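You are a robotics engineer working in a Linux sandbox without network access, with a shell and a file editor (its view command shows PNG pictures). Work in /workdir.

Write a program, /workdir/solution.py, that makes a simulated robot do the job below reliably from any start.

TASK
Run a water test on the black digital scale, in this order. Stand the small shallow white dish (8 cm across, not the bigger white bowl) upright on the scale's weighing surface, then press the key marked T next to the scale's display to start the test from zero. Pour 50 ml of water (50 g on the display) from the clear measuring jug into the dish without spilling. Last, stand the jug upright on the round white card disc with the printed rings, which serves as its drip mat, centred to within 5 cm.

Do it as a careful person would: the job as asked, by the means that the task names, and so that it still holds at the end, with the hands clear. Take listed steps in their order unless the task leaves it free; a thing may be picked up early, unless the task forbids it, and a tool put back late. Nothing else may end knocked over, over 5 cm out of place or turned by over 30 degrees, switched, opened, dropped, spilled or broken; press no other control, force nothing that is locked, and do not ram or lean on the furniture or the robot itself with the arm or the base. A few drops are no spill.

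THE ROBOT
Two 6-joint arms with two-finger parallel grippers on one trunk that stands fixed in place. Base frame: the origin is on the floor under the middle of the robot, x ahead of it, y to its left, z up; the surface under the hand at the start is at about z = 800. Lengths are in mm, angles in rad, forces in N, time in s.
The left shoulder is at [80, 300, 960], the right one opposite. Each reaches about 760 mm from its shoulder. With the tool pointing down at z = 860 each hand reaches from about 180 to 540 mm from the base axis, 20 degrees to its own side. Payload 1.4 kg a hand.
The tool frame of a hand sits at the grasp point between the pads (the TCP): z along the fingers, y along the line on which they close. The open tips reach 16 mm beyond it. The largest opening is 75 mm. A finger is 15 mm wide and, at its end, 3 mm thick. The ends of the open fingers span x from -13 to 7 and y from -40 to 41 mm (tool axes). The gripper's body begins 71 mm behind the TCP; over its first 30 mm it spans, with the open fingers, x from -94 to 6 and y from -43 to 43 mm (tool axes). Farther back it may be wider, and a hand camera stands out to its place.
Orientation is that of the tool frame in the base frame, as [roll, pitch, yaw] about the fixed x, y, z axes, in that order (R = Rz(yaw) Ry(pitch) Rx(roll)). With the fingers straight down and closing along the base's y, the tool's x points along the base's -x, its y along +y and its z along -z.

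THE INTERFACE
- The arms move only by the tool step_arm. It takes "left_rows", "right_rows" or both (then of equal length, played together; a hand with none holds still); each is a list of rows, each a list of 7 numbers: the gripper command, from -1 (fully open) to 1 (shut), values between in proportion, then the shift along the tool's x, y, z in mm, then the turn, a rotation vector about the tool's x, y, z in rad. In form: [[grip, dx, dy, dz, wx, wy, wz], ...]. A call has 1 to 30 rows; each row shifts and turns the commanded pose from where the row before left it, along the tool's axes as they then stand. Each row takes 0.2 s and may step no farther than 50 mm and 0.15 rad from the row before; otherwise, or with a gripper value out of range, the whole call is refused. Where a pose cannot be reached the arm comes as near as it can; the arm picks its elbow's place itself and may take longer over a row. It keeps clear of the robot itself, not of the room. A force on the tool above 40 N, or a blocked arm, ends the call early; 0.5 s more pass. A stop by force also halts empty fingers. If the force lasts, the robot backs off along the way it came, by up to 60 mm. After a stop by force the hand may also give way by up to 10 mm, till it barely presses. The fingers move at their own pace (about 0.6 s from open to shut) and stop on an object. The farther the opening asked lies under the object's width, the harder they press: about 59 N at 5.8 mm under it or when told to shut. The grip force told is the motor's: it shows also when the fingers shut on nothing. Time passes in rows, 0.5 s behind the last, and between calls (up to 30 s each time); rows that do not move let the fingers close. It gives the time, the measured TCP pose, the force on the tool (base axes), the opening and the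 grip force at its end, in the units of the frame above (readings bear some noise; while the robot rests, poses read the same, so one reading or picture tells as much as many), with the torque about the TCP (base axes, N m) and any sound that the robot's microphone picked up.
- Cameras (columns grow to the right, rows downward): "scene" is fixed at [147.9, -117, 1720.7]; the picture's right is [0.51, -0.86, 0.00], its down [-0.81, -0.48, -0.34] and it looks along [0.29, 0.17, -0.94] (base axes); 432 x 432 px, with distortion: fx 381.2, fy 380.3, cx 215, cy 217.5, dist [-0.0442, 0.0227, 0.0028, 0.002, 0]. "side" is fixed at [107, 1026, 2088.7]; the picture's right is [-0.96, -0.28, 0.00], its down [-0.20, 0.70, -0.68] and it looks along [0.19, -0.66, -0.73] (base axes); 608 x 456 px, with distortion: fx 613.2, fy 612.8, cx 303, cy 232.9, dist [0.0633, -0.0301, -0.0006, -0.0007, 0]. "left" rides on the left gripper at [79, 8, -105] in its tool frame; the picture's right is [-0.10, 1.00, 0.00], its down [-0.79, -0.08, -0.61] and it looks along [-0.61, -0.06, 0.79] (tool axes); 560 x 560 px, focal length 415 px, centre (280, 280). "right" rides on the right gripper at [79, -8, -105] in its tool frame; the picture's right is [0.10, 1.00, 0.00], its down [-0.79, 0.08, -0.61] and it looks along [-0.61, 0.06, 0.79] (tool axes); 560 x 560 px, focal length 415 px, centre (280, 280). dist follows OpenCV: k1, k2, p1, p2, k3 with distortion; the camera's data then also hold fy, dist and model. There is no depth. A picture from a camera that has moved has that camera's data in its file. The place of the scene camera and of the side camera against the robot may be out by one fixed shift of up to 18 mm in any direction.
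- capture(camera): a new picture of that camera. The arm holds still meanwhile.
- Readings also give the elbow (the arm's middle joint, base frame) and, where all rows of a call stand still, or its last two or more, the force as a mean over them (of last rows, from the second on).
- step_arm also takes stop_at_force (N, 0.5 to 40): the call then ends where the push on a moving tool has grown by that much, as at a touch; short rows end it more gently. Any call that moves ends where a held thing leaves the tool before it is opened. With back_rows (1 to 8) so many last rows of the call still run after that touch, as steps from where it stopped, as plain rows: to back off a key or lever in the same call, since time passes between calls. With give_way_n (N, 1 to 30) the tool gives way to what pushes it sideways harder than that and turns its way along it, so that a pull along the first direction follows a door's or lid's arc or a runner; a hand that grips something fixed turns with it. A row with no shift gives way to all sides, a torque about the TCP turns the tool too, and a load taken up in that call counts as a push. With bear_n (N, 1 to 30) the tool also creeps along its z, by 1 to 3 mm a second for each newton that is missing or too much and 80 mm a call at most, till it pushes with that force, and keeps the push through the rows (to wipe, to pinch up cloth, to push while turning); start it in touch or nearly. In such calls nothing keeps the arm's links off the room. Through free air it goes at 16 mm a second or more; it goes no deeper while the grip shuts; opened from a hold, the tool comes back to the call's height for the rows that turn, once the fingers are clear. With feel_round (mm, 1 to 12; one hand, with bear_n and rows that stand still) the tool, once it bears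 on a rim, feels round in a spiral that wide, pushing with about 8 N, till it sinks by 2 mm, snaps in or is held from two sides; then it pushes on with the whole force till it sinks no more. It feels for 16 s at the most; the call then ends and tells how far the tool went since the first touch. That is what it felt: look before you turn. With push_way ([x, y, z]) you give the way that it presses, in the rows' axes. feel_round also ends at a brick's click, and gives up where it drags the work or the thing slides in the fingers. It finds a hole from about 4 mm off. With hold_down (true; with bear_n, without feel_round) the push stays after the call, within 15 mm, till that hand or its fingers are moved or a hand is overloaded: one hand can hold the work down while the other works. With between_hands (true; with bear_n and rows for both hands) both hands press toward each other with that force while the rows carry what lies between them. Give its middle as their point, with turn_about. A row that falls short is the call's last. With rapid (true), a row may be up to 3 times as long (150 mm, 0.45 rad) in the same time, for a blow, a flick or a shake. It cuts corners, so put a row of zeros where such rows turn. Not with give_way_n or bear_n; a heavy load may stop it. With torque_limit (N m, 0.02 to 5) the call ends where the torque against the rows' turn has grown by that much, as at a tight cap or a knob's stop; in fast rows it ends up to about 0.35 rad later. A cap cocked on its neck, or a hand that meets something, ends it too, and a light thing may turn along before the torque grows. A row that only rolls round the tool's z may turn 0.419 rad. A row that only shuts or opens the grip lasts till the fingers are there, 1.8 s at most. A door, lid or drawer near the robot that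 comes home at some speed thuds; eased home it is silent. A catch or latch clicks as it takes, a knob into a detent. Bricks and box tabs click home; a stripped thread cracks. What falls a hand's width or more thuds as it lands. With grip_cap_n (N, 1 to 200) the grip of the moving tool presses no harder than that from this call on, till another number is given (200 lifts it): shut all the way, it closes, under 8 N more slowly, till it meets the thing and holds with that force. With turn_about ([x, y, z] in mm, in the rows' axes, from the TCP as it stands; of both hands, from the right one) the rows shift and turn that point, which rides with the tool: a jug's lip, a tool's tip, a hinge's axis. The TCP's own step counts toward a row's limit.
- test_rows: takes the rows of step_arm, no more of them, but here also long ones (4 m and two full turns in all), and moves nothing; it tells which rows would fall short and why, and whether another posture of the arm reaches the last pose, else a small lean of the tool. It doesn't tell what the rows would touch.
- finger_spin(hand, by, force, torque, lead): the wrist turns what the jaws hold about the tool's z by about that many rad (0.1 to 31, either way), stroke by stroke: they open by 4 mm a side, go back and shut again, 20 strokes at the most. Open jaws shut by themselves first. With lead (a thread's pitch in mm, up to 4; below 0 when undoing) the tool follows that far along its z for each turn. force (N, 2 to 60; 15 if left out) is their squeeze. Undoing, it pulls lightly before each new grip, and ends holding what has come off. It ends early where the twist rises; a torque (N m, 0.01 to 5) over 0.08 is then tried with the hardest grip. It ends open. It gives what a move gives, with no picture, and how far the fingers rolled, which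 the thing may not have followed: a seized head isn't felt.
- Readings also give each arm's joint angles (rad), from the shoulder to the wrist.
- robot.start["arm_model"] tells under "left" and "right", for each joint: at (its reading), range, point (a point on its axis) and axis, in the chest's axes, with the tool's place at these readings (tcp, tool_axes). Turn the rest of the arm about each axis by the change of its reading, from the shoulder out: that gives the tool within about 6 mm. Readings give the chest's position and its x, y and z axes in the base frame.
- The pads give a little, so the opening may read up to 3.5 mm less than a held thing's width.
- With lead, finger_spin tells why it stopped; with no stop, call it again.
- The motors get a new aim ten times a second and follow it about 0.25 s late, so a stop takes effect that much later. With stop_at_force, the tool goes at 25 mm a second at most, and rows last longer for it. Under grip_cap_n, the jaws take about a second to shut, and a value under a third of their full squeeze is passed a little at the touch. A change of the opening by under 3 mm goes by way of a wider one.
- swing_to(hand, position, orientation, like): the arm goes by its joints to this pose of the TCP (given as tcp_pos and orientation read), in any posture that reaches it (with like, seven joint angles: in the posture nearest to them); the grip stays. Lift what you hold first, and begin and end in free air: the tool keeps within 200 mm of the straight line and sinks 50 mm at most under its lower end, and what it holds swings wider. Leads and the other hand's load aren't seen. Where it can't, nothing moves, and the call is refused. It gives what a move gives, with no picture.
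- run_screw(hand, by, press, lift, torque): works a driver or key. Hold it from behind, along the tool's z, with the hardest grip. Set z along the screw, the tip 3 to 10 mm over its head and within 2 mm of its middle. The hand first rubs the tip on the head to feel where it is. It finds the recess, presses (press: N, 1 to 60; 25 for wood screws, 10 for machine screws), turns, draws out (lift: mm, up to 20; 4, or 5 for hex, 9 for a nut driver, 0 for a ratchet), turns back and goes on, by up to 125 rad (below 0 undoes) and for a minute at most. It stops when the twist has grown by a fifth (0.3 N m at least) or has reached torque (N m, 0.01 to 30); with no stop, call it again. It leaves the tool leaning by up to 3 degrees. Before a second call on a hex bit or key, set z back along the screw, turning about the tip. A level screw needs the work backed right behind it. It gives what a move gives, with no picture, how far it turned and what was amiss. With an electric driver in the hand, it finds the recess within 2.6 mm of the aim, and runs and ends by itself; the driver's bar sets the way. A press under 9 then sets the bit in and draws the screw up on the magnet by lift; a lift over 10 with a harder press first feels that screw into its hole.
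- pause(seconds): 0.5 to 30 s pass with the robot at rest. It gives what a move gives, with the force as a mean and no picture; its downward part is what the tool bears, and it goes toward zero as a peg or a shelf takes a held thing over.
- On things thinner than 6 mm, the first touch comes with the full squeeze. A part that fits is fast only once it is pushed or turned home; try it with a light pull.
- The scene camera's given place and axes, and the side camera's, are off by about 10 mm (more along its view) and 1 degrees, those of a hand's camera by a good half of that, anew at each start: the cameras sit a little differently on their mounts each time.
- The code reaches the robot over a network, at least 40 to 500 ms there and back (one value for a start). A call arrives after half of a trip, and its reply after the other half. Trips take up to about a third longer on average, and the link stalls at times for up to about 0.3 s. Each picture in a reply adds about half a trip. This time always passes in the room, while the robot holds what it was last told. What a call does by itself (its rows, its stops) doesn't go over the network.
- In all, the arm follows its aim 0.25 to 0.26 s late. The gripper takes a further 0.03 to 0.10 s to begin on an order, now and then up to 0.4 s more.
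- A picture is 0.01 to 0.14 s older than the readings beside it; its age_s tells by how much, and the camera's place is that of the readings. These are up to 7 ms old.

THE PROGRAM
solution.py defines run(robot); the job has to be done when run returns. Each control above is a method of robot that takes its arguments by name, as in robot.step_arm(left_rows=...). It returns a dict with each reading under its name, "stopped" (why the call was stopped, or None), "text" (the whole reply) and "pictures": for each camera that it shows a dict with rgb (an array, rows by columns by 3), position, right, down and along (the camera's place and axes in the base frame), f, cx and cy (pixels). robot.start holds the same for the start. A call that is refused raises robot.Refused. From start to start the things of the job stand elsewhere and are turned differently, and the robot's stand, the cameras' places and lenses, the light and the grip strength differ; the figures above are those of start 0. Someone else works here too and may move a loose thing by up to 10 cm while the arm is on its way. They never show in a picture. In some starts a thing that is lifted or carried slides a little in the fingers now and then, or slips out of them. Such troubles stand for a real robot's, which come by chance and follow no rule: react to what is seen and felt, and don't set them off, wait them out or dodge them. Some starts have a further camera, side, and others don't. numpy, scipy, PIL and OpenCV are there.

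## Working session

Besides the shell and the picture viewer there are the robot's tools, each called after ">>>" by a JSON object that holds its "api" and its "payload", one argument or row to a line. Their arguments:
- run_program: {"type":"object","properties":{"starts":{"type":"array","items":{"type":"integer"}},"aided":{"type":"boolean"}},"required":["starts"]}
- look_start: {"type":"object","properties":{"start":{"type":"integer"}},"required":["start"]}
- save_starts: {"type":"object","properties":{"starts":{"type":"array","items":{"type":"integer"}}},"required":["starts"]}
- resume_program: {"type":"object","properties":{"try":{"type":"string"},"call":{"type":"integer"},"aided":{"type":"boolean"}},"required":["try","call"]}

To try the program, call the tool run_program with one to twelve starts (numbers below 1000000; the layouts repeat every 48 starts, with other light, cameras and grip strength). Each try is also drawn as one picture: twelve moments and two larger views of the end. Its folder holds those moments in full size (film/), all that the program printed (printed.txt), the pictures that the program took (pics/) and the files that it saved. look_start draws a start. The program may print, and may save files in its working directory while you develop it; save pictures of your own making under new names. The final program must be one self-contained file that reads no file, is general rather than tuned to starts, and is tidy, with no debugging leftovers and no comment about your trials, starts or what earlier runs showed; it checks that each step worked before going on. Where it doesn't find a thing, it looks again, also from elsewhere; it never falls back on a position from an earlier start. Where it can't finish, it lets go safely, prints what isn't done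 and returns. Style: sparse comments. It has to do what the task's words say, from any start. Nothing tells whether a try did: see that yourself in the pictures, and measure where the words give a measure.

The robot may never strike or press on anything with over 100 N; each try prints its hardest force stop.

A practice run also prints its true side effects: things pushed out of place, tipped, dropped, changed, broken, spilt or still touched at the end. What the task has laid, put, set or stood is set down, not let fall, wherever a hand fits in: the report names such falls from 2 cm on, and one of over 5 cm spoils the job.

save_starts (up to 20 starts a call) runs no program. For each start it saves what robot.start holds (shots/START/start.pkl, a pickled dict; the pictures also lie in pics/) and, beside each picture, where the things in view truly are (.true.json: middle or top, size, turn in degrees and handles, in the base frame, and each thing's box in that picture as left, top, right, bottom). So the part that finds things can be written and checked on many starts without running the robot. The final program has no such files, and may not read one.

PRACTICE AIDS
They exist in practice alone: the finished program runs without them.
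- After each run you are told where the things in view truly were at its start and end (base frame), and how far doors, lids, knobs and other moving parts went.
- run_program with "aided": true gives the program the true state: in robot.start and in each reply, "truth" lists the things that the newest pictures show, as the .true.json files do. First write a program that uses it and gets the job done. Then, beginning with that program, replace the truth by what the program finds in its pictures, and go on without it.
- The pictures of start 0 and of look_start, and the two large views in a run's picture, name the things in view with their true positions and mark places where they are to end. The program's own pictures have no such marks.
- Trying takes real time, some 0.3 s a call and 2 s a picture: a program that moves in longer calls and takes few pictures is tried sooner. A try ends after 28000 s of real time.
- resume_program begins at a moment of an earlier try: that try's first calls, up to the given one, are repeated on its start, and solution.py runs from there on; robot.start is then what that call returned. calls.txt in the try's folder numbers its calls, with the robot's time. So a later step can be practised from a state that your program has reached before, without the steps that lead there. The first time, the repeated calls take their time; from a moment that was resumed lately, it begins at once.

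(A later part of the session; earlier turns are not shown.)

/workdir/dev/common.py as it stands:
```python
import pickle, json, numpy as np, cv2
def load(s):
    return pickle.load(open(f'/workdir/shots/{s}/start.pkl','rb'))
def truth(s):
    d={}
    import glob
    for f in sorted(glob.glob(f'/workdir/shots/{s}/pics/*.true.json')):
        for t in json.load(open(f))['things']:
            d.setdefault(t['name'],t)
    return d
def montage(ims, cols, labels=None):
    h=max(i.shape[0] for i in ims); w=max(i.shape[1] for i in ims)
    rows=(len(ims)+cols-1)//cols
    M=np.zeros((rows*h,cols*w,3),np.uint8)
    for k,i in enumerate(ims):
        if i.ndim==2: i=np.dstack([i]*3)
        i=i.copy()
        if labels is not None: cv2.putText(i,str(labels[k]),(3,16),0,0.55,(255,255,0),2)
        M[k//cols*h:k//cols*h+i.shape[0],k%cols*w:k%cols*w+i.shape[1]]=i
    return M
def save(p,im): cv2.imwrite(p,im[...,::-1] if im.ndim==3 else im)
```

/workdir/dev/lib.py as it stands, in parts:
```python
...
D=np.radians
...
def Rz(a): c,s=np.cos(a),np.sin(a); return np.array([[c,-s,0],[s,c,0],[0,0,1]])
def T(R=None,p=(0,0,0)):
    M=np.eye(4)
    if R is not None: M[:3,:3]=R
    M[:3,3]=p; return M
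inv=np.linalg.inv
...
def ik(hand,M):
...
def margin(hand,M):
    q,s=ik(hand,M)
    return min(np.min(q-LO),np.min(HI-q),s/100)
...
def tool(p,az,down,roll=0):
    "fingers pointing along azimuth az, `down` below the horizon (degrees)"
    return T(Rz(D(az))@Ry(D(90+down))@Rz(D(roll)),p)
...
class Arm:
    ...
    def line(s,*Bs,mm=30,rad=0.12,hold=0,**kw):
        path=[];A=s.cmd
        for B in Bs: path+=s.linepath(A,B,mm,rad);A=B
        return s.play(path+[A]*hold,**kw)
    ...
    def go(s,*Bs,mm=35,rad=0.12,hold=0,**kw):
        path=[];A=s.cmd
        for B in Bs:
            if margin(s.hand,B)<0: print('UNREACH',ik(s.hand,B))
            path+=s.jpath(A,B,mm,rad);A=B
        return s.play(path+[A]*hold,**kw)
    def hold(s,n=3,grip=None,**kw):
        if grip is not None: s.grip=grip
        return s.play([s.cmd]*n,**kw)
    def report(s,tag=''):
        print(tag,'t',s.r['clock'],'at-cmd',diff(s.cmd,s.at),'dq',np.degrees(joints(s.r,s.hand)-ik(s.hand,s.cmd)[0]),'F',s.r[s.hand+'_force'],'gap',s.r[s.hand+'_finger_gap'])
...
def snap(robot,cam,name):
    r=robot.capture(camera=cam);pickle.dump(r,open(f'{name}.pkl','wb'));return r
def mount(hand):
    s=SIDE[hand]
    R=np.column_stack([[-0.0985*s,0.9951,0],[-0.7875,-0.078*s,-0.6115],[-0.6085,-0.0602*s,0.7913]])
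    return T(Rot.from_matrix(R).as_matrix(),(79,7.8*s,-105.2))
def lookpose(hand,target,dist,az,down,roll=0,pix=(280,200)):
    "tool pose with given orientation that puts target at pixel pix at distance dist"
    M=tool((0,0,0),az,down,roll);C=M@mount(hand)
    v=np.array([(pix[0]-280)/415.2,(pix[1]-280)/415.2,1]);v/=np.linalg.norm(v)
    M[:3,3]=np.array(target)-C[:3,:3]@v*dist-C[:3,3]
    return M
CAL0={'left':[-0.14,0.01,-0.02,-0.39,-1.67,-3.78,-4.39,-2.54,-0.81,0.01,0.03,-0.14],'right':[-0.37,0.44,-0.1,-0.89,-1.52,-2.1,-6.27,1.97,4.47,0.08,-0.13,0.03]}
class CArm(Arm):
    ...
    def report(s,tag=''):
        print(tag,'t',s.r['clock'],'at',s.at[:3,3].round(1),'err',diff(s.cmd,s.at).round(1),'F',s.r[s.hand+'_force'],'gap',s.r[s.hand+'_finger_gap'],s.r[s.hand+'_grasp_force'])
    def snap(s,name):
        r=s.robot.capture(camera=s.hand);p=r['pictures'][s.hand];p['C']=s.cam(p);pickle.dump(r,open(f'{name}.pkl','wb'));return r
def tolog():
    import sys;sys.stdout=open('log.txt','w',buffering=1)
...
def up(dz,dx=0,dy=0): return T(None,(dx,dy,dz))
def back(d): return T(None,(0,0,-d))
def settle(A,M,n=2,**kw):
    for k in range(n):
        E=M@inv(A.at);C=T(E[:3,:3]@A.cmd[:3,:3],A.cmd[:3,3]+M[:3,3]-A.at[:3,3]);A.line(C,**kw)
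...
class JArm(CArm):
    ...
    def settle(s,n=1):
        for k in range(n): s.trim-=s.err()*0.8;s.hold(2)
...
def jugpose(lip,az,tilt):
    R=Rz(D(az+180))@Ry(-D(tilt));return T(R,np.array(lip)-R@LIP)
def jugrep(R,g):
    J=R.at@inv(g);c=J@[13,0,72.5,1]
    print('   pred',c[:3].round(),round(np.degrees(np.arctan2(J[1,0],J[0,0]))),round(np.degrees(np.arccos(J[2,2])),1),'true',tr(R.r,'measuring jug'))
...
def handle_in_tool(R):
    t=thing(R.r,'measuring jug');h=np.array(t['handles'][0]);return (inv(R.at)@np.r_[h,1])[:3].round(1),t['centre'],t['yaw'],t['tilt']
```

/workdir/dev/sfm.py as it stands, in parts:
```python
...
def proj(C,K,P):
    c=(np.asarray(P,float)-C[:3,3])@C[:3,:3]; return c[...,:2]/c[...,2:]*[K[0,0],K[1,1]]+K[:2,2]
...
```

View /workdir/dev/m.png

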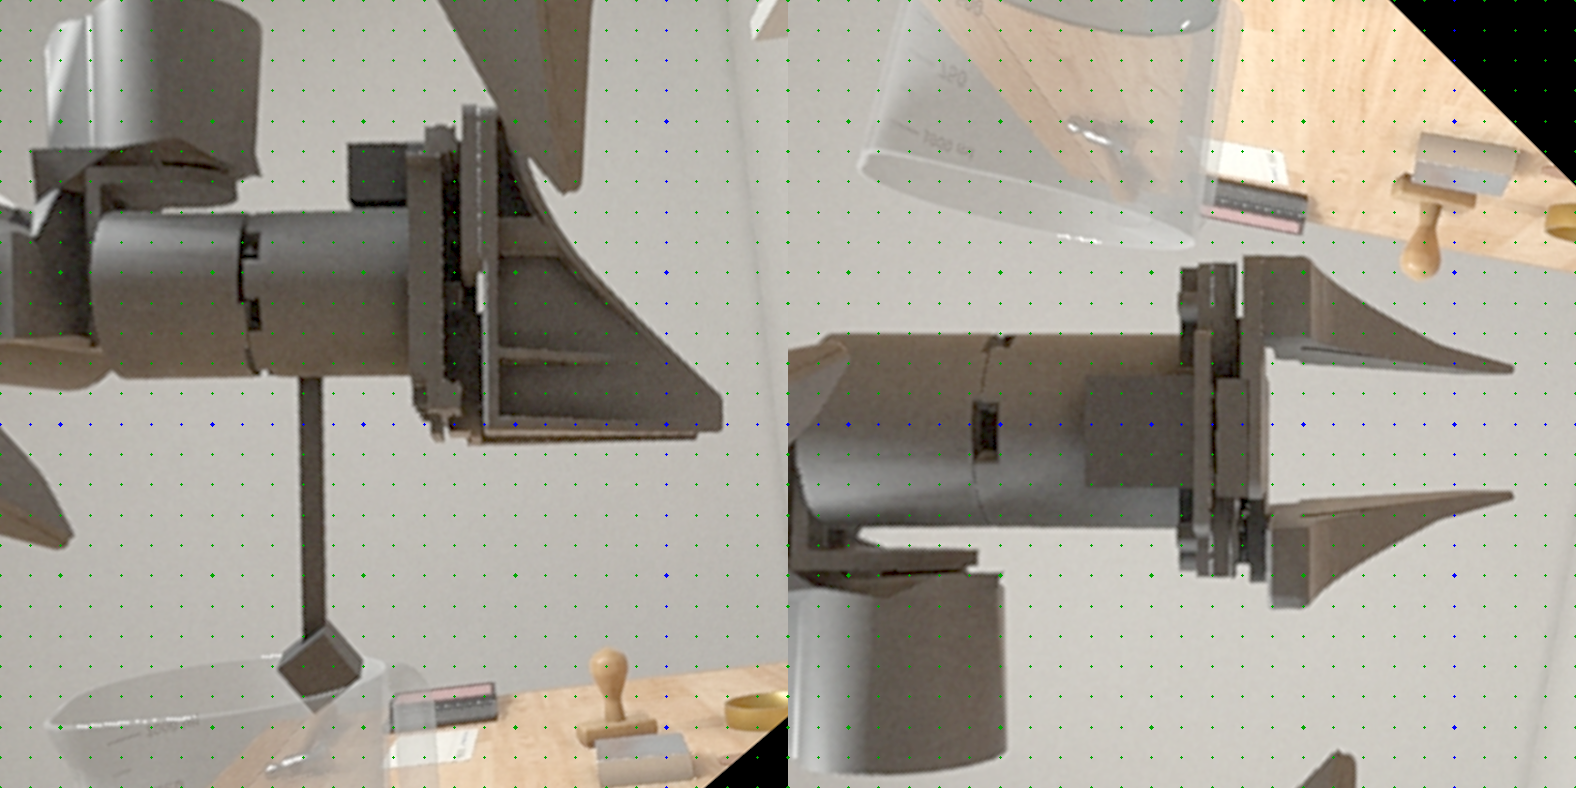

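```bash
cd /workdir/dev; cat > reach2.py <<'E'
from lib import *
def upper(z): return -9-(17-z)*0.92
for p in(5,10,15,20,25):
  for dep in (0,6):
    # highest TCP height that keeps the finger's slanted edge 4 mm under the top bar (z=127) at the bar's near face
    pts=np.array([[upper(z),0,z,1] for z in np.arange(-40,17,.5)])
    P=pts@tool((93,-dep,0),90,p,0).T;k=P[:,1]>-10;h=127-4-P[k,2].max()
    g=tool((93,-dep,h),90,p,0)
    cam=min((g@[x,0,z,1])[2] for x,z in((95,-113),(82,-100),(80,-128)))
    out=[]
    for tilts in((58,50,44),):
        best=(0,0)
        for az in range(20,110,5):
            for d in range(850,500,-5):
                if d<=best[0]: break
                if all(margin('right',jugpose((60+d,-300,897),az,t)@g)>0.05 for t in tilts): best=(d,az);break
        out.append(best)
    b2=(0,0)
    for az in range(20,110,5):
        for d in range(900,500,-5):
            if d<=b2[0]: break
            if all(margin('right',T(Rz(D(az+180)),(60+d,-300,z))@g)>0.05 for z in(800,840)): b2=(d,az);break
    print(p,dep,'h',round(h),'cam clear',round(cam),out,'stand',b2,np.degrees(ik('right',jugpose((60+best[0],-300,897),best[1],54)@g)[0]).round())
E
python3 reach2.py
```

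```text
5 0 h 85 cam clear 1 [(780, 55)] stand (790, 60) [  1.  69.  40. -15.  40. -52.]
5 6 h 92 cam clear 7 [(785, 65)] stand (795, 60) [ -1.  70.  37. -13.  28. -53.]
10 0 h 80 cam clear 6 [(770, 55)] stand (780, 55) [  1.  68.  39.  -8.  44. -49.]
10 6 h 88 cam clear 14 [(770, 55)] stand (785, 55) [  2.  67.  39.  -8.  45. -49.]
15 0 h 73 cam clear 11 [(760, 60)] stand (770, 50) [  0.  67.  39.  -4.  42. -47.]
15 6 h 83 cam clear 21 [(760, 60)] stand (775, 55) [  1.  67.  38.  -3.  43. -47.]
20 0 h 65 cam clear 14 [(750, 65)] stand (760, 55) [ -1.  67.  37.   1.  39. -46.]
20 6 h 76 cam clear 26 [(750, 65)] stand (765, 55) [ -0.  66.  37.   2.  40. -46.]
25 0 h 52 cam clear 13 [(740, 65)] stand (750, 55) [ -2.  67.  36.   6.  42. -43.]
25 6 h 66 cam clear 28 [(735, 60)] stand (750, 50) [  1.  65.  38.  10.  49. -39.]
```

```bash
cd /workdir/dev; python3 -c "
from sfm import *
K=np.array([[415,0,280],[0,415,280],[0,0,1]])
for az,dn,ro,d in((-10,55,80,330),(0,50,90,330),(-20,60,90,330),(-15,45,70,330),(-25,50,60,330)):
    M=lookpose('left',(615,25,830),d,az,dn,ro,(280,130));C=M@mount('left')
    print(margin('left',M),M[:3,3],C[:3,3],proj(C,K,[[554,40,818],[651,32,848],[648,22,900],[648,-45,1000]]).round().ravel())
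"
cat > ../solution.py <<'E'
import sys,os; sys.path.insert(0,'/workdir/dev')
from lib import *
def run(robot):
    tolog()
    L,R=JArm(robot,'left',CAL0['left']),JArm(robot,'right',CAL0['right'],0)
    robot.capture(camera='scene')
    J=T(Rz(D(-84)),(488.6,-254.1,800))
    g=tool((93,-3,80),90,14,0)
    G=J@g
    R.line(up(30)@R.cmd)
    R.go(up(130)@J@tool((93,0,80),90,30,0)@back(50),up(-15)@J@tool((93,0,80),90,30,0)@back(70));print(handle_in_tool(R))
    R.line(J@up(0,0,-45)@g);R.settle();print(handle_in_tool(R))
    L.go(lookpose('left',(615,25,830),330,-15,45,70,(280,130)))
    for d in(20,0):
        R.line(J@up(0,0,-d)@g,mm=10);R.report(d);print(handle_in_tool(R))
    R.settle();R.snap('c0');print(handle_in_tool(R))
    for gr in(.65,1):
        R.hold(4,gr);R.report(gr);print(handle_in_tool(R))
    R.snap('c1')
    R.w=6;R.com=(inv(g)@[0,0,40,1])[:3];R.hold(8);R.report('ff');jugrep(R,g)
    R.line(up(40)@G,mm=6);R.report('lift');jugrep(R,g);print(handle_in_tool(R))
    lip=np.array([648,22,900.]);az=90
    R.line(jugpose(lip+[0,-30,90],az,0)@g,mm=12,rad=.04);R.report('near');jugrep(R,g)
    R.line(jugpose(lip+[0,0,40],az,30)@g,mm=12,rad=.04);R.report('30');jugrep(R,g)
    R.line(jugpose(lip,az,44)@g,mm=8,rad=.03);R.settle(2);R.report('44');jugrep(R,g);print(handle_in_tool(R));L.snap('d1')
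    k=0
    for t in list(np.arange(45,56.1,1)):
        R.line(jugpose(lip,az,t)@g,rad=.01);R.report(t);jugrep(R,g)
        k+=1;L.snap(f'e{k:02d}');r=robot.pause(seconds=2);k+=1;L.snap(f'e{k:02d}')
    R.line(jugpose(lip,az,44)@g,rad=.03);L.snap('f');print(handle_in_tool(R))
E
```

```text
0.7151023051563737 [ 499.41    67.32  1000.225] [ 448.861  156.608 1082.937] [196. 130. 333. 114. 379. 152. 482. 304.]
0.7984242790116376 [482.335  46.56  991.443] [ 420.689  125.56  1077.044] [198. 130. 331. 111. 383. 140. 506. 279.]
0.5308858867330087 [ 525.947   80.356 1012.027] [ 509.886  170.271 1107.033] [199. 157. 328.  98. 376. 130. 517. 269.]
1.1182119603030785 [474.06   84.499 973.96 ] [ 408.663  181.638 1034.425] [202. 130. 331. 117. 380. 160. 467. 301.]
1.025702046375811 [495.425 102.544 984.329] [ 441.968  207.263 1043.869] [198. 127. 334. 120. 375. 171. 445. 321.]
```

>>> {"api": "resume_program", "payload": {
  "try": "007_start0",
  "call": 53,
  "aided": true
}}

```text
start 0: the program ran to its end; ended at 152 s after 71 calls; force stops 0; side effects: jug tipped; spilled 35 ml or g; jug is still touched; something was spilt; picture: runs/012_start0/film.png
truly, at the start (base frame, mm): dip dish middle [378.0, 207.0, 815.0], turned 29.0 degrees; kitchen scale pan top [658.0, 40.0, 818.0], turned -90.0 degrees; kitchen scale tare button middle [554.0, -15.0, 819.0], slid to -0.0 (shut 0.0, open 2.0); measuring jug middle [438.0, -217.0, 872.0], turned -68.0 degrees; braiding disc middle [618.0, -185.0, 801.0], turned 141.0 degrees; spray bottle middle [405.0, 525.0, 935.0], turned -180.0 degrees; gift box lid middle [645.0, 255.0, 824.0], turned -86.0 degrees; gift box middle [645.0, 255.0, 815.0], turned -86.0 degrees; sponge middle [515.0, 525.0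, 816.0]; spray bottle trigger middle [442.0, 525.0, 1025.0], turned to -0.0 degrees (shut 0.0, open 20.0); silver bangle middle [645.0, 430.0, 804.0], turned -90.0 degrees; steel bench block middle [645.0, -570.0, 810.0], turned -85.0 degrees; eye pin middle [793.0, -204.0, 801.0], turned -87.0 degrees; bead bowl middle [795.0, -410.0, 826.0], turned -90.0 degrees; resin pendant middle [713.0, 373.0, 803.0], turned -30.0 degrees; eye pin bag middle [818.0, -208.0, 801.0], turned -90.0 degrees
truly, at the end (base frame, mm): dip dish middle [651.0, 32.0, 833.0], turned 3.0 degrees; kitchen scale pan top [658.0, 40.0, 818.0], turned -90.0 degrees; kitchen scale tare button middle [554.0, -15.0, 819.0], slid to -0.0 (shut 0.0, open 2.0); measuring jug middle [654.0, -86.0, 910.0], turned -89.0 degrees; braiding disc middle [618.0, -185.0, 801.0], turned 141.0 degrees; crimp bead packet middle [795.0, -146.0, 802.0], turned -90.0 degrees; kitchen scale middle [640.0, 40.0, 809.0], turned -90.0 degrees; crimp tube packet middle [803.0, -68.0, 804.0], turned -90.0 degrees; eye pin bag middle [818.0, -208.0, 801.0], turned -90.0 degrees; cord hank middle [857.0, -199.0, 807.0], turned -90.0 degrees; green zip bag middle [862.0, -209.0, 807.0], turned -90.0 degrees; gift box lid middle [645.0, 255.0, 824.0], turned -86.0 degrees; head pin bag middle [831.0, 5.0, 803.0], turned -90.0 degrees; dark charm bracelet middle [872.0, -92.0, 803.0], turned -90.0 degrees; dark bracelet fifth link middle [876.0, -75.0, 803.0], turned to -0.0 degrees (shut 0.0, open 100.0); gift box middle [645.0, 255.0, 815.0], turned -86.0 degrees
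truly, parts that move: kitchen scale tare button slides from 0 (shut) to 2 (open) mm: -0 at the start, -0 to -0 on the way, -0 at the end; spray bottle trigger turns from 0 (shut) to 20 (open) degrees: -0 at the start, -0 to -0 on the way, -0 at the end; tweezer leg turns from 0 (shut) to 8 (open) degrees: -0 at the start, -0 to -0 on the way, -0 at the end; green bag zip turns from 0 (shut) to 80 (open) degrees: -0 at the start, -0 to -0 on the way, -0 at the end; dark bracelet fifth link turns from 0 (shut) to 100 (open) degrees: -0 at the start, -0 to -0 on the way, -0 at the end
```

```bash
cd /workdir/dev; d=$(ls -d ../runs/* | tail -1); cut -c1-115 $d/log.txt | awk 'NR<22 || /pred/ || /reach/|| /array/'; python3 - <<E
from common import *
import glob
fs=sorted(glob.glob('$d/e*.pkl'))[7:]+['$d/f.pkl']
ims=[list(pickle.load(open(f,'rb'))['pictures'].values())[0]['rgb'] for f in fs]
save('m.png',montage([i[40:270,160:440] for i in ims],6,[f[-7:-4] for f in fs]))
E
```

```text
(array([-0.2, -0.1, 66.3]), [490.0, -267.0, 872.0], -84.0, 0)
(array([-10. ,  -0.4,  46.9]), [490.0, -267.0, 872.0], -84.0, 0)
20 t 74.0 err [-1.4 -2.1  1.8 -0.  -0.5  0.1] dq [-0.6 -0.2  0.4 -0.6 -0.7 -0.1] q [-14.  17. 152. -65. -19.  -5.] 
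(array([-4.2,  1.4, 24.9]), [490.0, -267.0, 872.0], -84.0, 0)
0 t 75.3 err [-1.7 -1.3  2.2 -0.1 -0.6  0.1] dq [-0.4 -0.3  0.5 -0.8 -0.5 -0.1] q [-12.  20. 148. -63. -18.  -5.] g
(array([0.9, 0.7, 5.8]), [490.0, -267.0, 872.0], -84.0, 0)
(array([-3.2,  0.1,  4.4]), [490.0, -267.0, 872.0], -84.0, 0)
0.65 t 78.5 err [-1.2 -0.4 -2.1  0.1  0.2  0.2] dq [-0.2  0.3  0.2 -0.1 -0.4 -0.1] q [-12.  20. 148. -63. -18.  -5.
(array([-3.2, -0.2,  4.3]), [490.0, -267.0, 872.0], -84.0, 0)
1 t 80.0 err [-1.   0.7 -1.7  1.2  0.4 -0.3] dq [-0.1  0.1  0.1  0.1 -0.1  1.1] q [-12.  20. 148. -63. -18.  -5.] g
(array([-2.8, -1.2,  3.9]), [490.0, -267.0, 873.0], -84.0, 0)
ff t 82.6 err [ 0.8  1.4  1.1  1.6 -0.1 -0.1] dq [-0.1  0.  -0.2 -0.1 -0.4  1.6] q [-12.  20. 148. -63. -18.  -5.] 
   pred [ 491. -265.  876.] -84 1.6 true ([491.0, -267.0, 873.0], -83.0, 0, [800.0, 946.0], {})
lift t 84.7 err [-2.5  0.7 -7.9  0.9  1.  -0.3] dq [-0.   0.9  0.5 -0.4  0.1  0.7] q [-12.  10. 146. -51. -18.  -5.
   pred [ 488. -266.  906.] -84 1.3 true ([487.0, -268.0, 902.0], -83.0, 2, [827.0, 978.0], {})
(array([-0. , -1.2,  4.2]), [487.0, -268.0, 902.0], -83.0, 2)
near t 89.4 err [-1.1 -1.   3.5 -0.5 -0.4  0.1] dq [-0.  -0.6  0.5 -0.3  0.  -0.6] q [ 16.  36. 103. -35.  16.   4.
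   pred [647. -94. 920.] -90 0.6 true ([646.0, -97.0, 914.0], -88.0, 4, [837.0, 992.0], {})
30 t 92.9 err [-2.1 -1.7  0.5 -0.5  0.   0.2] dq [-0.1 -0.5  0.9 -0.4 -0.1 -0.6] q [ 23.  37.  95. -27.  30. -24.] 
   pred [646. -90. 920.] -90 30.5 true ([646.0, -95.0, 914.0], -88.0, 34, [805.0, 1024.0], {})
44 t 97.6 err [ 0.2  0.  -1.1 -0.4 -0.  -0. ] dq [ 0.   0.2 -0.  -0.3  0.1 -0.4] q [ 26.  40.  92. -29.  36. -38.] 
   pred [648. -90. 905.] -90 44.4 true ([649.0, -96.0, 901.0], -87.0, 48, [787.0, 1015.0], {})
(array([ 1.9, -1.1,  6.5]), [649.0, -96.0, 901.0], -87.0, 48)
   pred [648. -89. 906.] -90 44.9 true ([649.0, -95.0, 901.0], -87.0, 48, [787.0, 1015.0], {})
   pred [649. -88. 909.] -90 45.9 true ([650.0, -95.0, 905.0], -88.0, 49, [791.0, 1019.0], {})
   pred [649. -89. 911.] -90 47.0 true ([650.0, -96.0, 906.0], -88.0, 50, [792.0, 1020.0], {})
   pred [649. -89. 911.] -90 47.7 true ([650.0, -96.0, 907.0], -87.0, 51, [793.0, 1021.0], {})
   pred [649. -88. 915.] -90 49.0 true ([650.0, -95.0, 910.0], -88.0, 52, [796.0, 1024.0], {})
   pred [649. -88. 917.] -91 49.8 true ([650.0, -94.0, 913.0], -88.0, 53, [799.0, 1026.0], {})
   pred [649. -88. 919.] -90 50.9 true ([650.0, -94.0, 915.0], -87.0, 54, [801.0, 1028.0], {})
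   pred [650. -88. 923.] -91 51.7 true ([651.0, -94.0, 919.0], -88.0, 55, [806.0, 1032.0], {})
   pred [651. -86. 928.] -91 52.7 true ([652.0, -93.0, 925.0], -88.0, 56, [812.0, 1038.0], {})
   pred [650. -86. 929.] -91 53.7 true ([652.0, -93.0, 925.0], -88.0, 57, [812.0, 1038.0], {})
   pred [651. -85. 933.] -92 54.5 true ([652.0, -92.0, 929.0], -89.0, 57, [817.0, 1042.0], {})
   pred [651. -84. 938.] -92 55.6 true ([652.0, -91.0, 935.0], -90.0, 58, [823.0, 1047.0], {})
(array([-0.2,  1.2,  5.8]), [654.0, -86.0, 910.0], -89.0, 46)
```

View /workdir/dev/m.png

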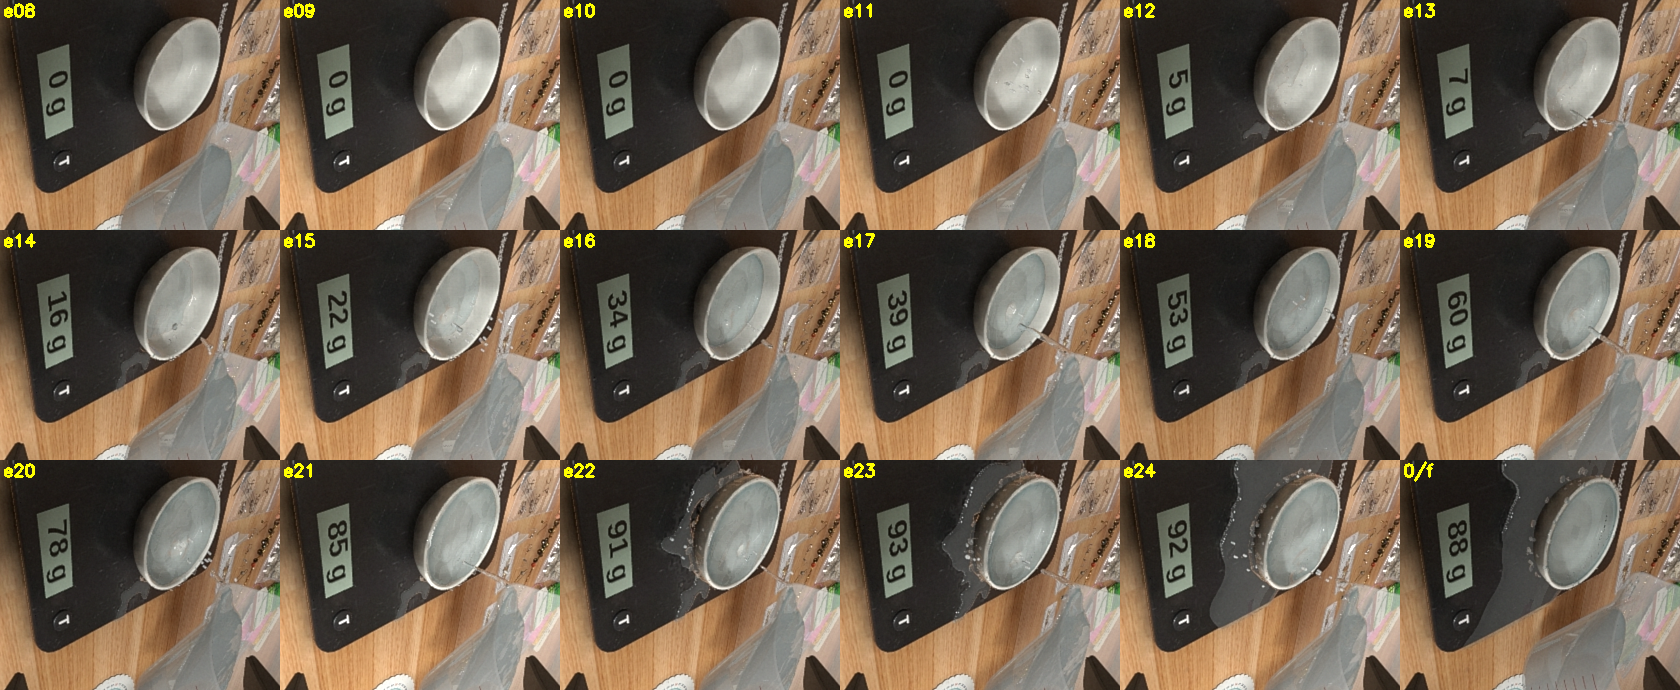

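```bash
cd /workdir; ls; ls runs; cat dev/lib.py
```

```text
dev
pics
runs
shots
solution.py
start0
004_start0
005_start0
005_start3
006_start0
007_start0
008_start0
009_start0
010_start0
011_start0
012_start0
import numpy as np, cv2, pickle, time
from scipy.spatial.transform import Rotation as Rot
np.set_printoptions(suppress=True,precision=3,linewidth=170)
D=np.radians
def Rx(a): c,s=np.cos(a),np.sin(a); return np.array([[1,0,0],[0,c,-s],[0,s,c]])
def Ry(a): c,s=np.cos(a),np.sin(a); return np.array([[c,0,s],[0,1,0],[-s,0,c]])
def Rz(a): c,s=np.cos(a),np.sin(a); return np.array([[c,-s,0],[s,c,0],[0,0,1]])
def T(R=None,p=(0,0,0)):
    M=np.eye(4)
    if R is not None: M[:3,:3]=R
    M[:3,3]=p; return M
inv=np.linalg.inv
def rv(R): return Rot.from_matrix(R[:3,:3]).as_rotvec()
def expm(w): return Rot.from_rotvec(w).as_matrix()
SIDE={'left':1,'right':-1}
L1=264.;L2=np.hypot(60,245);B2=np.arctan2(-60,245)
LO=np.array([-2.58,-1.535,0.035,-1.535,-1.535,-2.059]);HI=np.array([2.58,2.059,3.054,1.535,1.535,2.059])
def fk(hand,q,all=False):
    F=[T(Rz(q[0]),(60,300*SIDE[hand],960))]
    F.append(F[-1]@T(Ry(q[1]),(20,0,0)))
    F.append(F[-1]@T(Ry(q[2]),(0,0,264)))
    F.append(F[-1]@T(Ry(q[3]),(-60,0,245)))
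    F.append(F[-1]@T(Rx(q[4]),(0,0,74)))
    F.append(F[-1]@T(Rz(q[5])))
    F.append(F[-1]@T(None,(44,0,166.3)))
    return F if all else F[-1]
def ik(hand,M):
    R=M[:3,:3];W=M[:3,3]-R@[44,0,166.3]-[60,300*SIDE[hand],960]
    q1=np.arctan2(W[1],W[0]);A=Rz(-q1)@R
    a=np.arcsin(np.clip(-A[1,2],-1,1));pit=np.arctan2(A[0,2],A[2,2]);b=np.arctan2(A[1,0],A[1,1])
    if pit<-0.6: pit+=2*np.pi
    x=np.hypot(W[0],W[1])-20-74*np.sin(pit);z=W[2]-74*np.cos(pit)
    d=np.hypot(x,z);c=(d*d-L1*L1-L2*L2)/(2*L1*L2)
    e=np.arccos(np.clip(c,-1,1))
    q2=np.arctan2(x,z)-np.arctan2(L2*np.sin(e),L1+L2*np.cos(e));q3=e-B2
    return np.array([q1,q2,q3,pit-q2-q3,a,b]),L1+L2-d
def margin(hand,M):
    q,s=ik(hand,M)
    return min(np.min(q-LO),np.min(HI-q),s/100)
def joints(r,hand):
    j=np.array(r[hand+'_joint angles']);s=-SIDE[hand]
    return np.array([s*j[0],j[1],j[3],j[4],s*(j[5]-np.pi/2),s*j[6]])
def pose(r,hand): return T(Rot.from_euler('xyz',r[hand+'_orientation']).as_matrix(),r[hand+'_tcp_pos'])
def campose(p): return T(np.column_stack([p['right'],p['down'],p['along']]),p['position'])
def tool(p,az,down,roll=0):
    "fingers pointing along azimuth az, `down` below the horizon (degrees)"
    return T(Rz(D(az))@Ry(D(90+down))@Rz(D(roll)),p)
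def interp(A,B,t):
    return T(A[:3,:3]@expm(rv(A[:3,:3].T@B[:3,:3])*t),A[:3,3]*(1-t)+B[:3,3]*t)
def diff(A,B):
    return np.r_[B[:3,3]-A[:3,3],np.degrees(rv(B[:3,:3]@A[:3,:3].T))]
class Arm:
    def __init__(s,robot,hand,grip=-1):
        s.robot,s.hand,s.grip=robot,hand,grip;s.r=robot.start;s.cmd=pose(s.r,hand)
    @property
    def at(s): return pose(s.r,s.hand)
    def play(s,path,**kw):
        for i in range(0,len(path),30):
            rows=[]
            for M in path[i:i+30]:
                d=inv(s.cmd)@M;rows.append([s.grip,*map(float,d[:3,3]),*map(float,rv(d))]);s.cmd=M
            s.r=s.robot.step_arm(**{s.hand+'_rows':rows},**kw)
            if s.r['stopped']:
                print('STOP',s.r['stopped']);s.cmd=s.at;break
        return s.r
    def linepath(s,A,B,mm=30,rad=0.12):
        n=max(1,int(np.ceil(max(np.linalg.norm(B[:3,3]-A[:3,3])/mm,np.linalg.norm(rv(inv(A)@B))/rad))))
        return [interp(A,B,(k+1)/n) for k in range(n)]
    def line(s,*Bs,mm=30,rad=0.12,hold=0,**kw):
        path=[];A=s.cmd
        for B in Bs: path+=s.linepath(A,B,mm,rad);A=B
        return s.play(path+[A]*hold,**kw)
    def jpath(s,A,B,mm=35,rad=0.12):
        qa,qb=ik(s.hand,A)[0],ik(s.hand,B)[0];n=1
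        while True:
            P=[fk(s.hand,qa+(qb-qa)*k/n) for k in range(n+1)]
            if all(np.linalg.norm(a[:3,3]-b[:3,3])<mm and np.linalg.norm(rv(inv(a)@b))<rad for a,b in zip(P,P[1:])): return P[1:]
            n+=1
    def go(s,*Bs,mm=35,rad=0.12,hold=0,**kw):
        path=[];A=s.cmd
        for B in Bs:
            if margin(s.hand,B)<0: print('UNREACH',ik(s.hand,B))
            path+=s.jpath(A,B,mm,rad);A=B
        return s.play(path+[A]*hold,**kw)
    def hold(s,n=3,grip=None,**kw):
        if grip is not None: s.grip=grip
        return s.play([s.cmd]*n,**kw)
    def report(s,tag=''):
        print(tag,'t',s.r['clock'],'at-cmd',diff(s.cmd,s.at),'dq',np.degrees(joints(s.r,s.hand)-ik(s.hand,s.cmd)[0]),'F',s.r[s.hand+'_force'],'gap',s.r[s.hand+'_finger_gap'])
def thing(r,name):
    for t in r.get('truth') or []:
        if t['name']==name: return t
def snap(robot,cam,name):
    r=robot.capture(camera=cam);pickle.dump(r,open(f'{name}.pkl','wb'));return r
def mount(hand):
    s=SIDE[hand]
    R=np.column_stack([[-0.0985*s,0.9951,0],[-0.7875,-0.078*s,-0.6115],[-0.6085,-0.0602*s,0.7913]])
    return T(Rot.from_matrix(R).as_matrix(),(79,7.8*s,-105.2))
def lookpose(hand,target,dist,az,down,roll=0,pix=(280,200)):
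    "tool pose with given orientation that puts target at pixel pix at distance dist"
    M=tool((0,0,0),az,down,roll);C=M@mount(hand)
    v=np.array([(pix[0]-280)/415.2,(pix[1]-280)/415.2,1]);v/=np.linalg.norm(v)
    M[:3,3]=np.array(target)-C[:3,:3]@v*dist-C[:3,3]
    return M
CAL0={'left':[-0.14,0.01,-0.02,-0.39,-1.67,-3.78,-4.39,-2.54,-0.81,0.01,0.03,-0.14],'right':[-0.37,0.44,-0.1,-0.89,-1.52,-2.1,-6.27,1.97,4.47,0.08,-0.13,0.03]}
class CArm(Arm):
    "all poses are true poses"
    def __init__(s,robot,hand,cal,grip=-1):
        s.off=D(np.array(cal[:6]));s.mnt=mount(hand)@T(expm(D(cal[9:12])),cal[6:9])
        Arm.__init__(s,robot,hand,grip);s.cmd=s.at
    @property
    def at(s): return fk(s.hand,ik(s.hand,pose(s.r,s.hand))[0]+s.off)
    def raw(s,M): return fk(s.hand,ik(s.hand,M)[0]-s.off)
    def cam(s,p): return fk(s.hand,ik(s.hand,campose(p)@inv(mount(s.hand)))[0]+s.off)@s.mnt
    def play(s,path,**kw):
        for i in range(0,len(path),30):
            rows=[]
            for M in path[i:i+30]:
                if margin(s.hand,s.raw(M))<0.002: print('UNREACH',ik(s.hand,M))
                d=inv(s.raw(s.cmd))@s.raw(M);rows.append([s.grip,*map(float,d[:3,3]),*map(float,rv(d))]);s.cmd=M
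            s.r=s.robot.step_arm(**{s.hand+'_rows':rows},**kw)
            if 'out of reach' in s.r['text']: print([l for l in s.r['text'].split('\n') if 'reach' in l])
            if s.r['stopped']:
                print('STOP',s.r['stopped']);s.cmd=s.at;break
        return s.r
    def report(s,tag=''):
        print(tag,'t',s.r['clock'],'at',s.at[:3,3].round(1),'err',diff(s.cmd,s.at).round(1),'F',s.r[s.hand+'_force'],'gap',s.r[s.hand+'_finger_gap'],s.r[s.hand+'_grasp_force'])
    def snap(s,name):
        r=s.robot.capture(camera=s.hand);p=r['pictures'][s.hand];p['C']=s.cam(p);pickle.dump(r,open(f'{name}.pkl','wb'));return r
def tolog():
    import sys;sys.stdout=open('log.txt','w',buffering=1)
def tr(r,name):
    t=thing(r,name)
    return None if t is None else (t.get('centre'),t.get('yaw'),t.get('tilt'),t.get('foot_top_z'),{k:v for k,v in t.items() if k not in('name','centre','yaw','tilt','foot_top_z','box','size','handles','moves','axis','shut_open')})
def up(dz,dx=0,dy=0): return T(None,(dx,dy,dz))
def back(d): return T(None,(0,0,-d))
def settle(A,M,n=2,**kw):
    for k in range(n):
        E=M@inv(A.at);C=T(E[:3,:3]@A.cmd[:3,:3],A.cmd[:3,3]+M[:3,3]-A.at[:3,3]);A.line(C,**kw)
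KP=np.array([80,80,80,10,10,10.])
AX=[2,1,1,1,0,2]
def torque(hand,q,w,c):
    F=fk(hand,q,True);P=(F[-1]@np.r_[c,1])[:3]
    return np.array([np.cross((P-F[j][:3,3])/1000,[0,0,-w])@F[j][:3,AX[j]] for j in range(6)])
class JArm(CArm):
    def __init__(s,robot,hand,cal,grip=-1):
        CArm.__init__(s,robot,hand,cal,grip);s.w=0;s.com=np.zeros(3);s.trim=np.zeros(6);s.sent=pose(s.r,hand);s.wnow=0
    def raw(s,M,w):
        q=ik(s.hand,M)[0]
        return fk(s.hand,q-s.off-torque(s.hand,q,w,s.com)/KP+s.trim)
    def play(s,path,**kw):
        ws=np.linspace(s.wnow,s.w,len(path)+1)[1:];s.wnow=s.w
        for i in range(0,len(path),30):
            rows=[]
            for M,w in zip(path[i:i+30],ws[i:]):
                N=s.raw(M,w)
                if min(margin(s.hand,N),margin(s.hand,M))<0.002: print('UNREACH',ik(s.hand,M))
                d=inv(s.sent)@N;rows.append([s.grip,*map(float,d[:3,3]),*map(float,rv(d))]);s.cmd=M;s.sent=N
            s.r=s.robot.step_arm(**{s.hand+'_rows':rows},**kw)
            ex=[l for l in s.r['text'].split('\n') if 'reach' in l or 'heard' in l]
            if ex: print(ex)
            if s.r['stopped']: print('STOP',s.r['stopped']);break
        return s.r
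    def err(s): return ik(s.hand,s.at)[0]-ik(s.hand,s.cmd)[0]
    def settle(s,n=1):
        for k in range(n): s.trim-=s.err()*0.8;s.hold(2)
    def report(s,tag=''):
        q=ik(s.hand,s.cmd)[0]
        print(tag,'t',s.r['clock'],'err',diff(s.cmd,s.at).round(1),'dq',np.degrees(s.err()).round(1),'q',np.degrees(q).round(),'gap',s.r[s.hand+'_finger_gap'],s.r[s.hand+'_grasp_force'])
LIP=np.array([-72,0,145.])
def jugpose(lip,az,tilt):
    R=Rz(D(az+180))@Ry(-D(tilt));return T(R,np.array(lip)-R@LIP)
def jugrep(R,g):
    J=R.at@inv(g);c=J@[13,0,72.5,1]
    print('   pred',c[:3].round(),round(np.degrees(np.arctan2(J[1,0],J[0,0]))),round(np.degrees(np.arccos(J[2,2])),1),'true',tr(R.r,'measuring jug'))
def adopt(R,g,M,w=6):
    R.w=R.wnow=w;R.com=(inv(g)@[0,0,40,1])[:3];R.cmd=M;R.sent=R.raw(M,w)
def handle_in_tool(R):
    t=thing(R.r,'measuring jug');h=np.array(t['handles'][0]);return (inv(R.at)@np.r_[h,1])[:3].round(1),t['centre'],t['yaw'],t['tilt']
```

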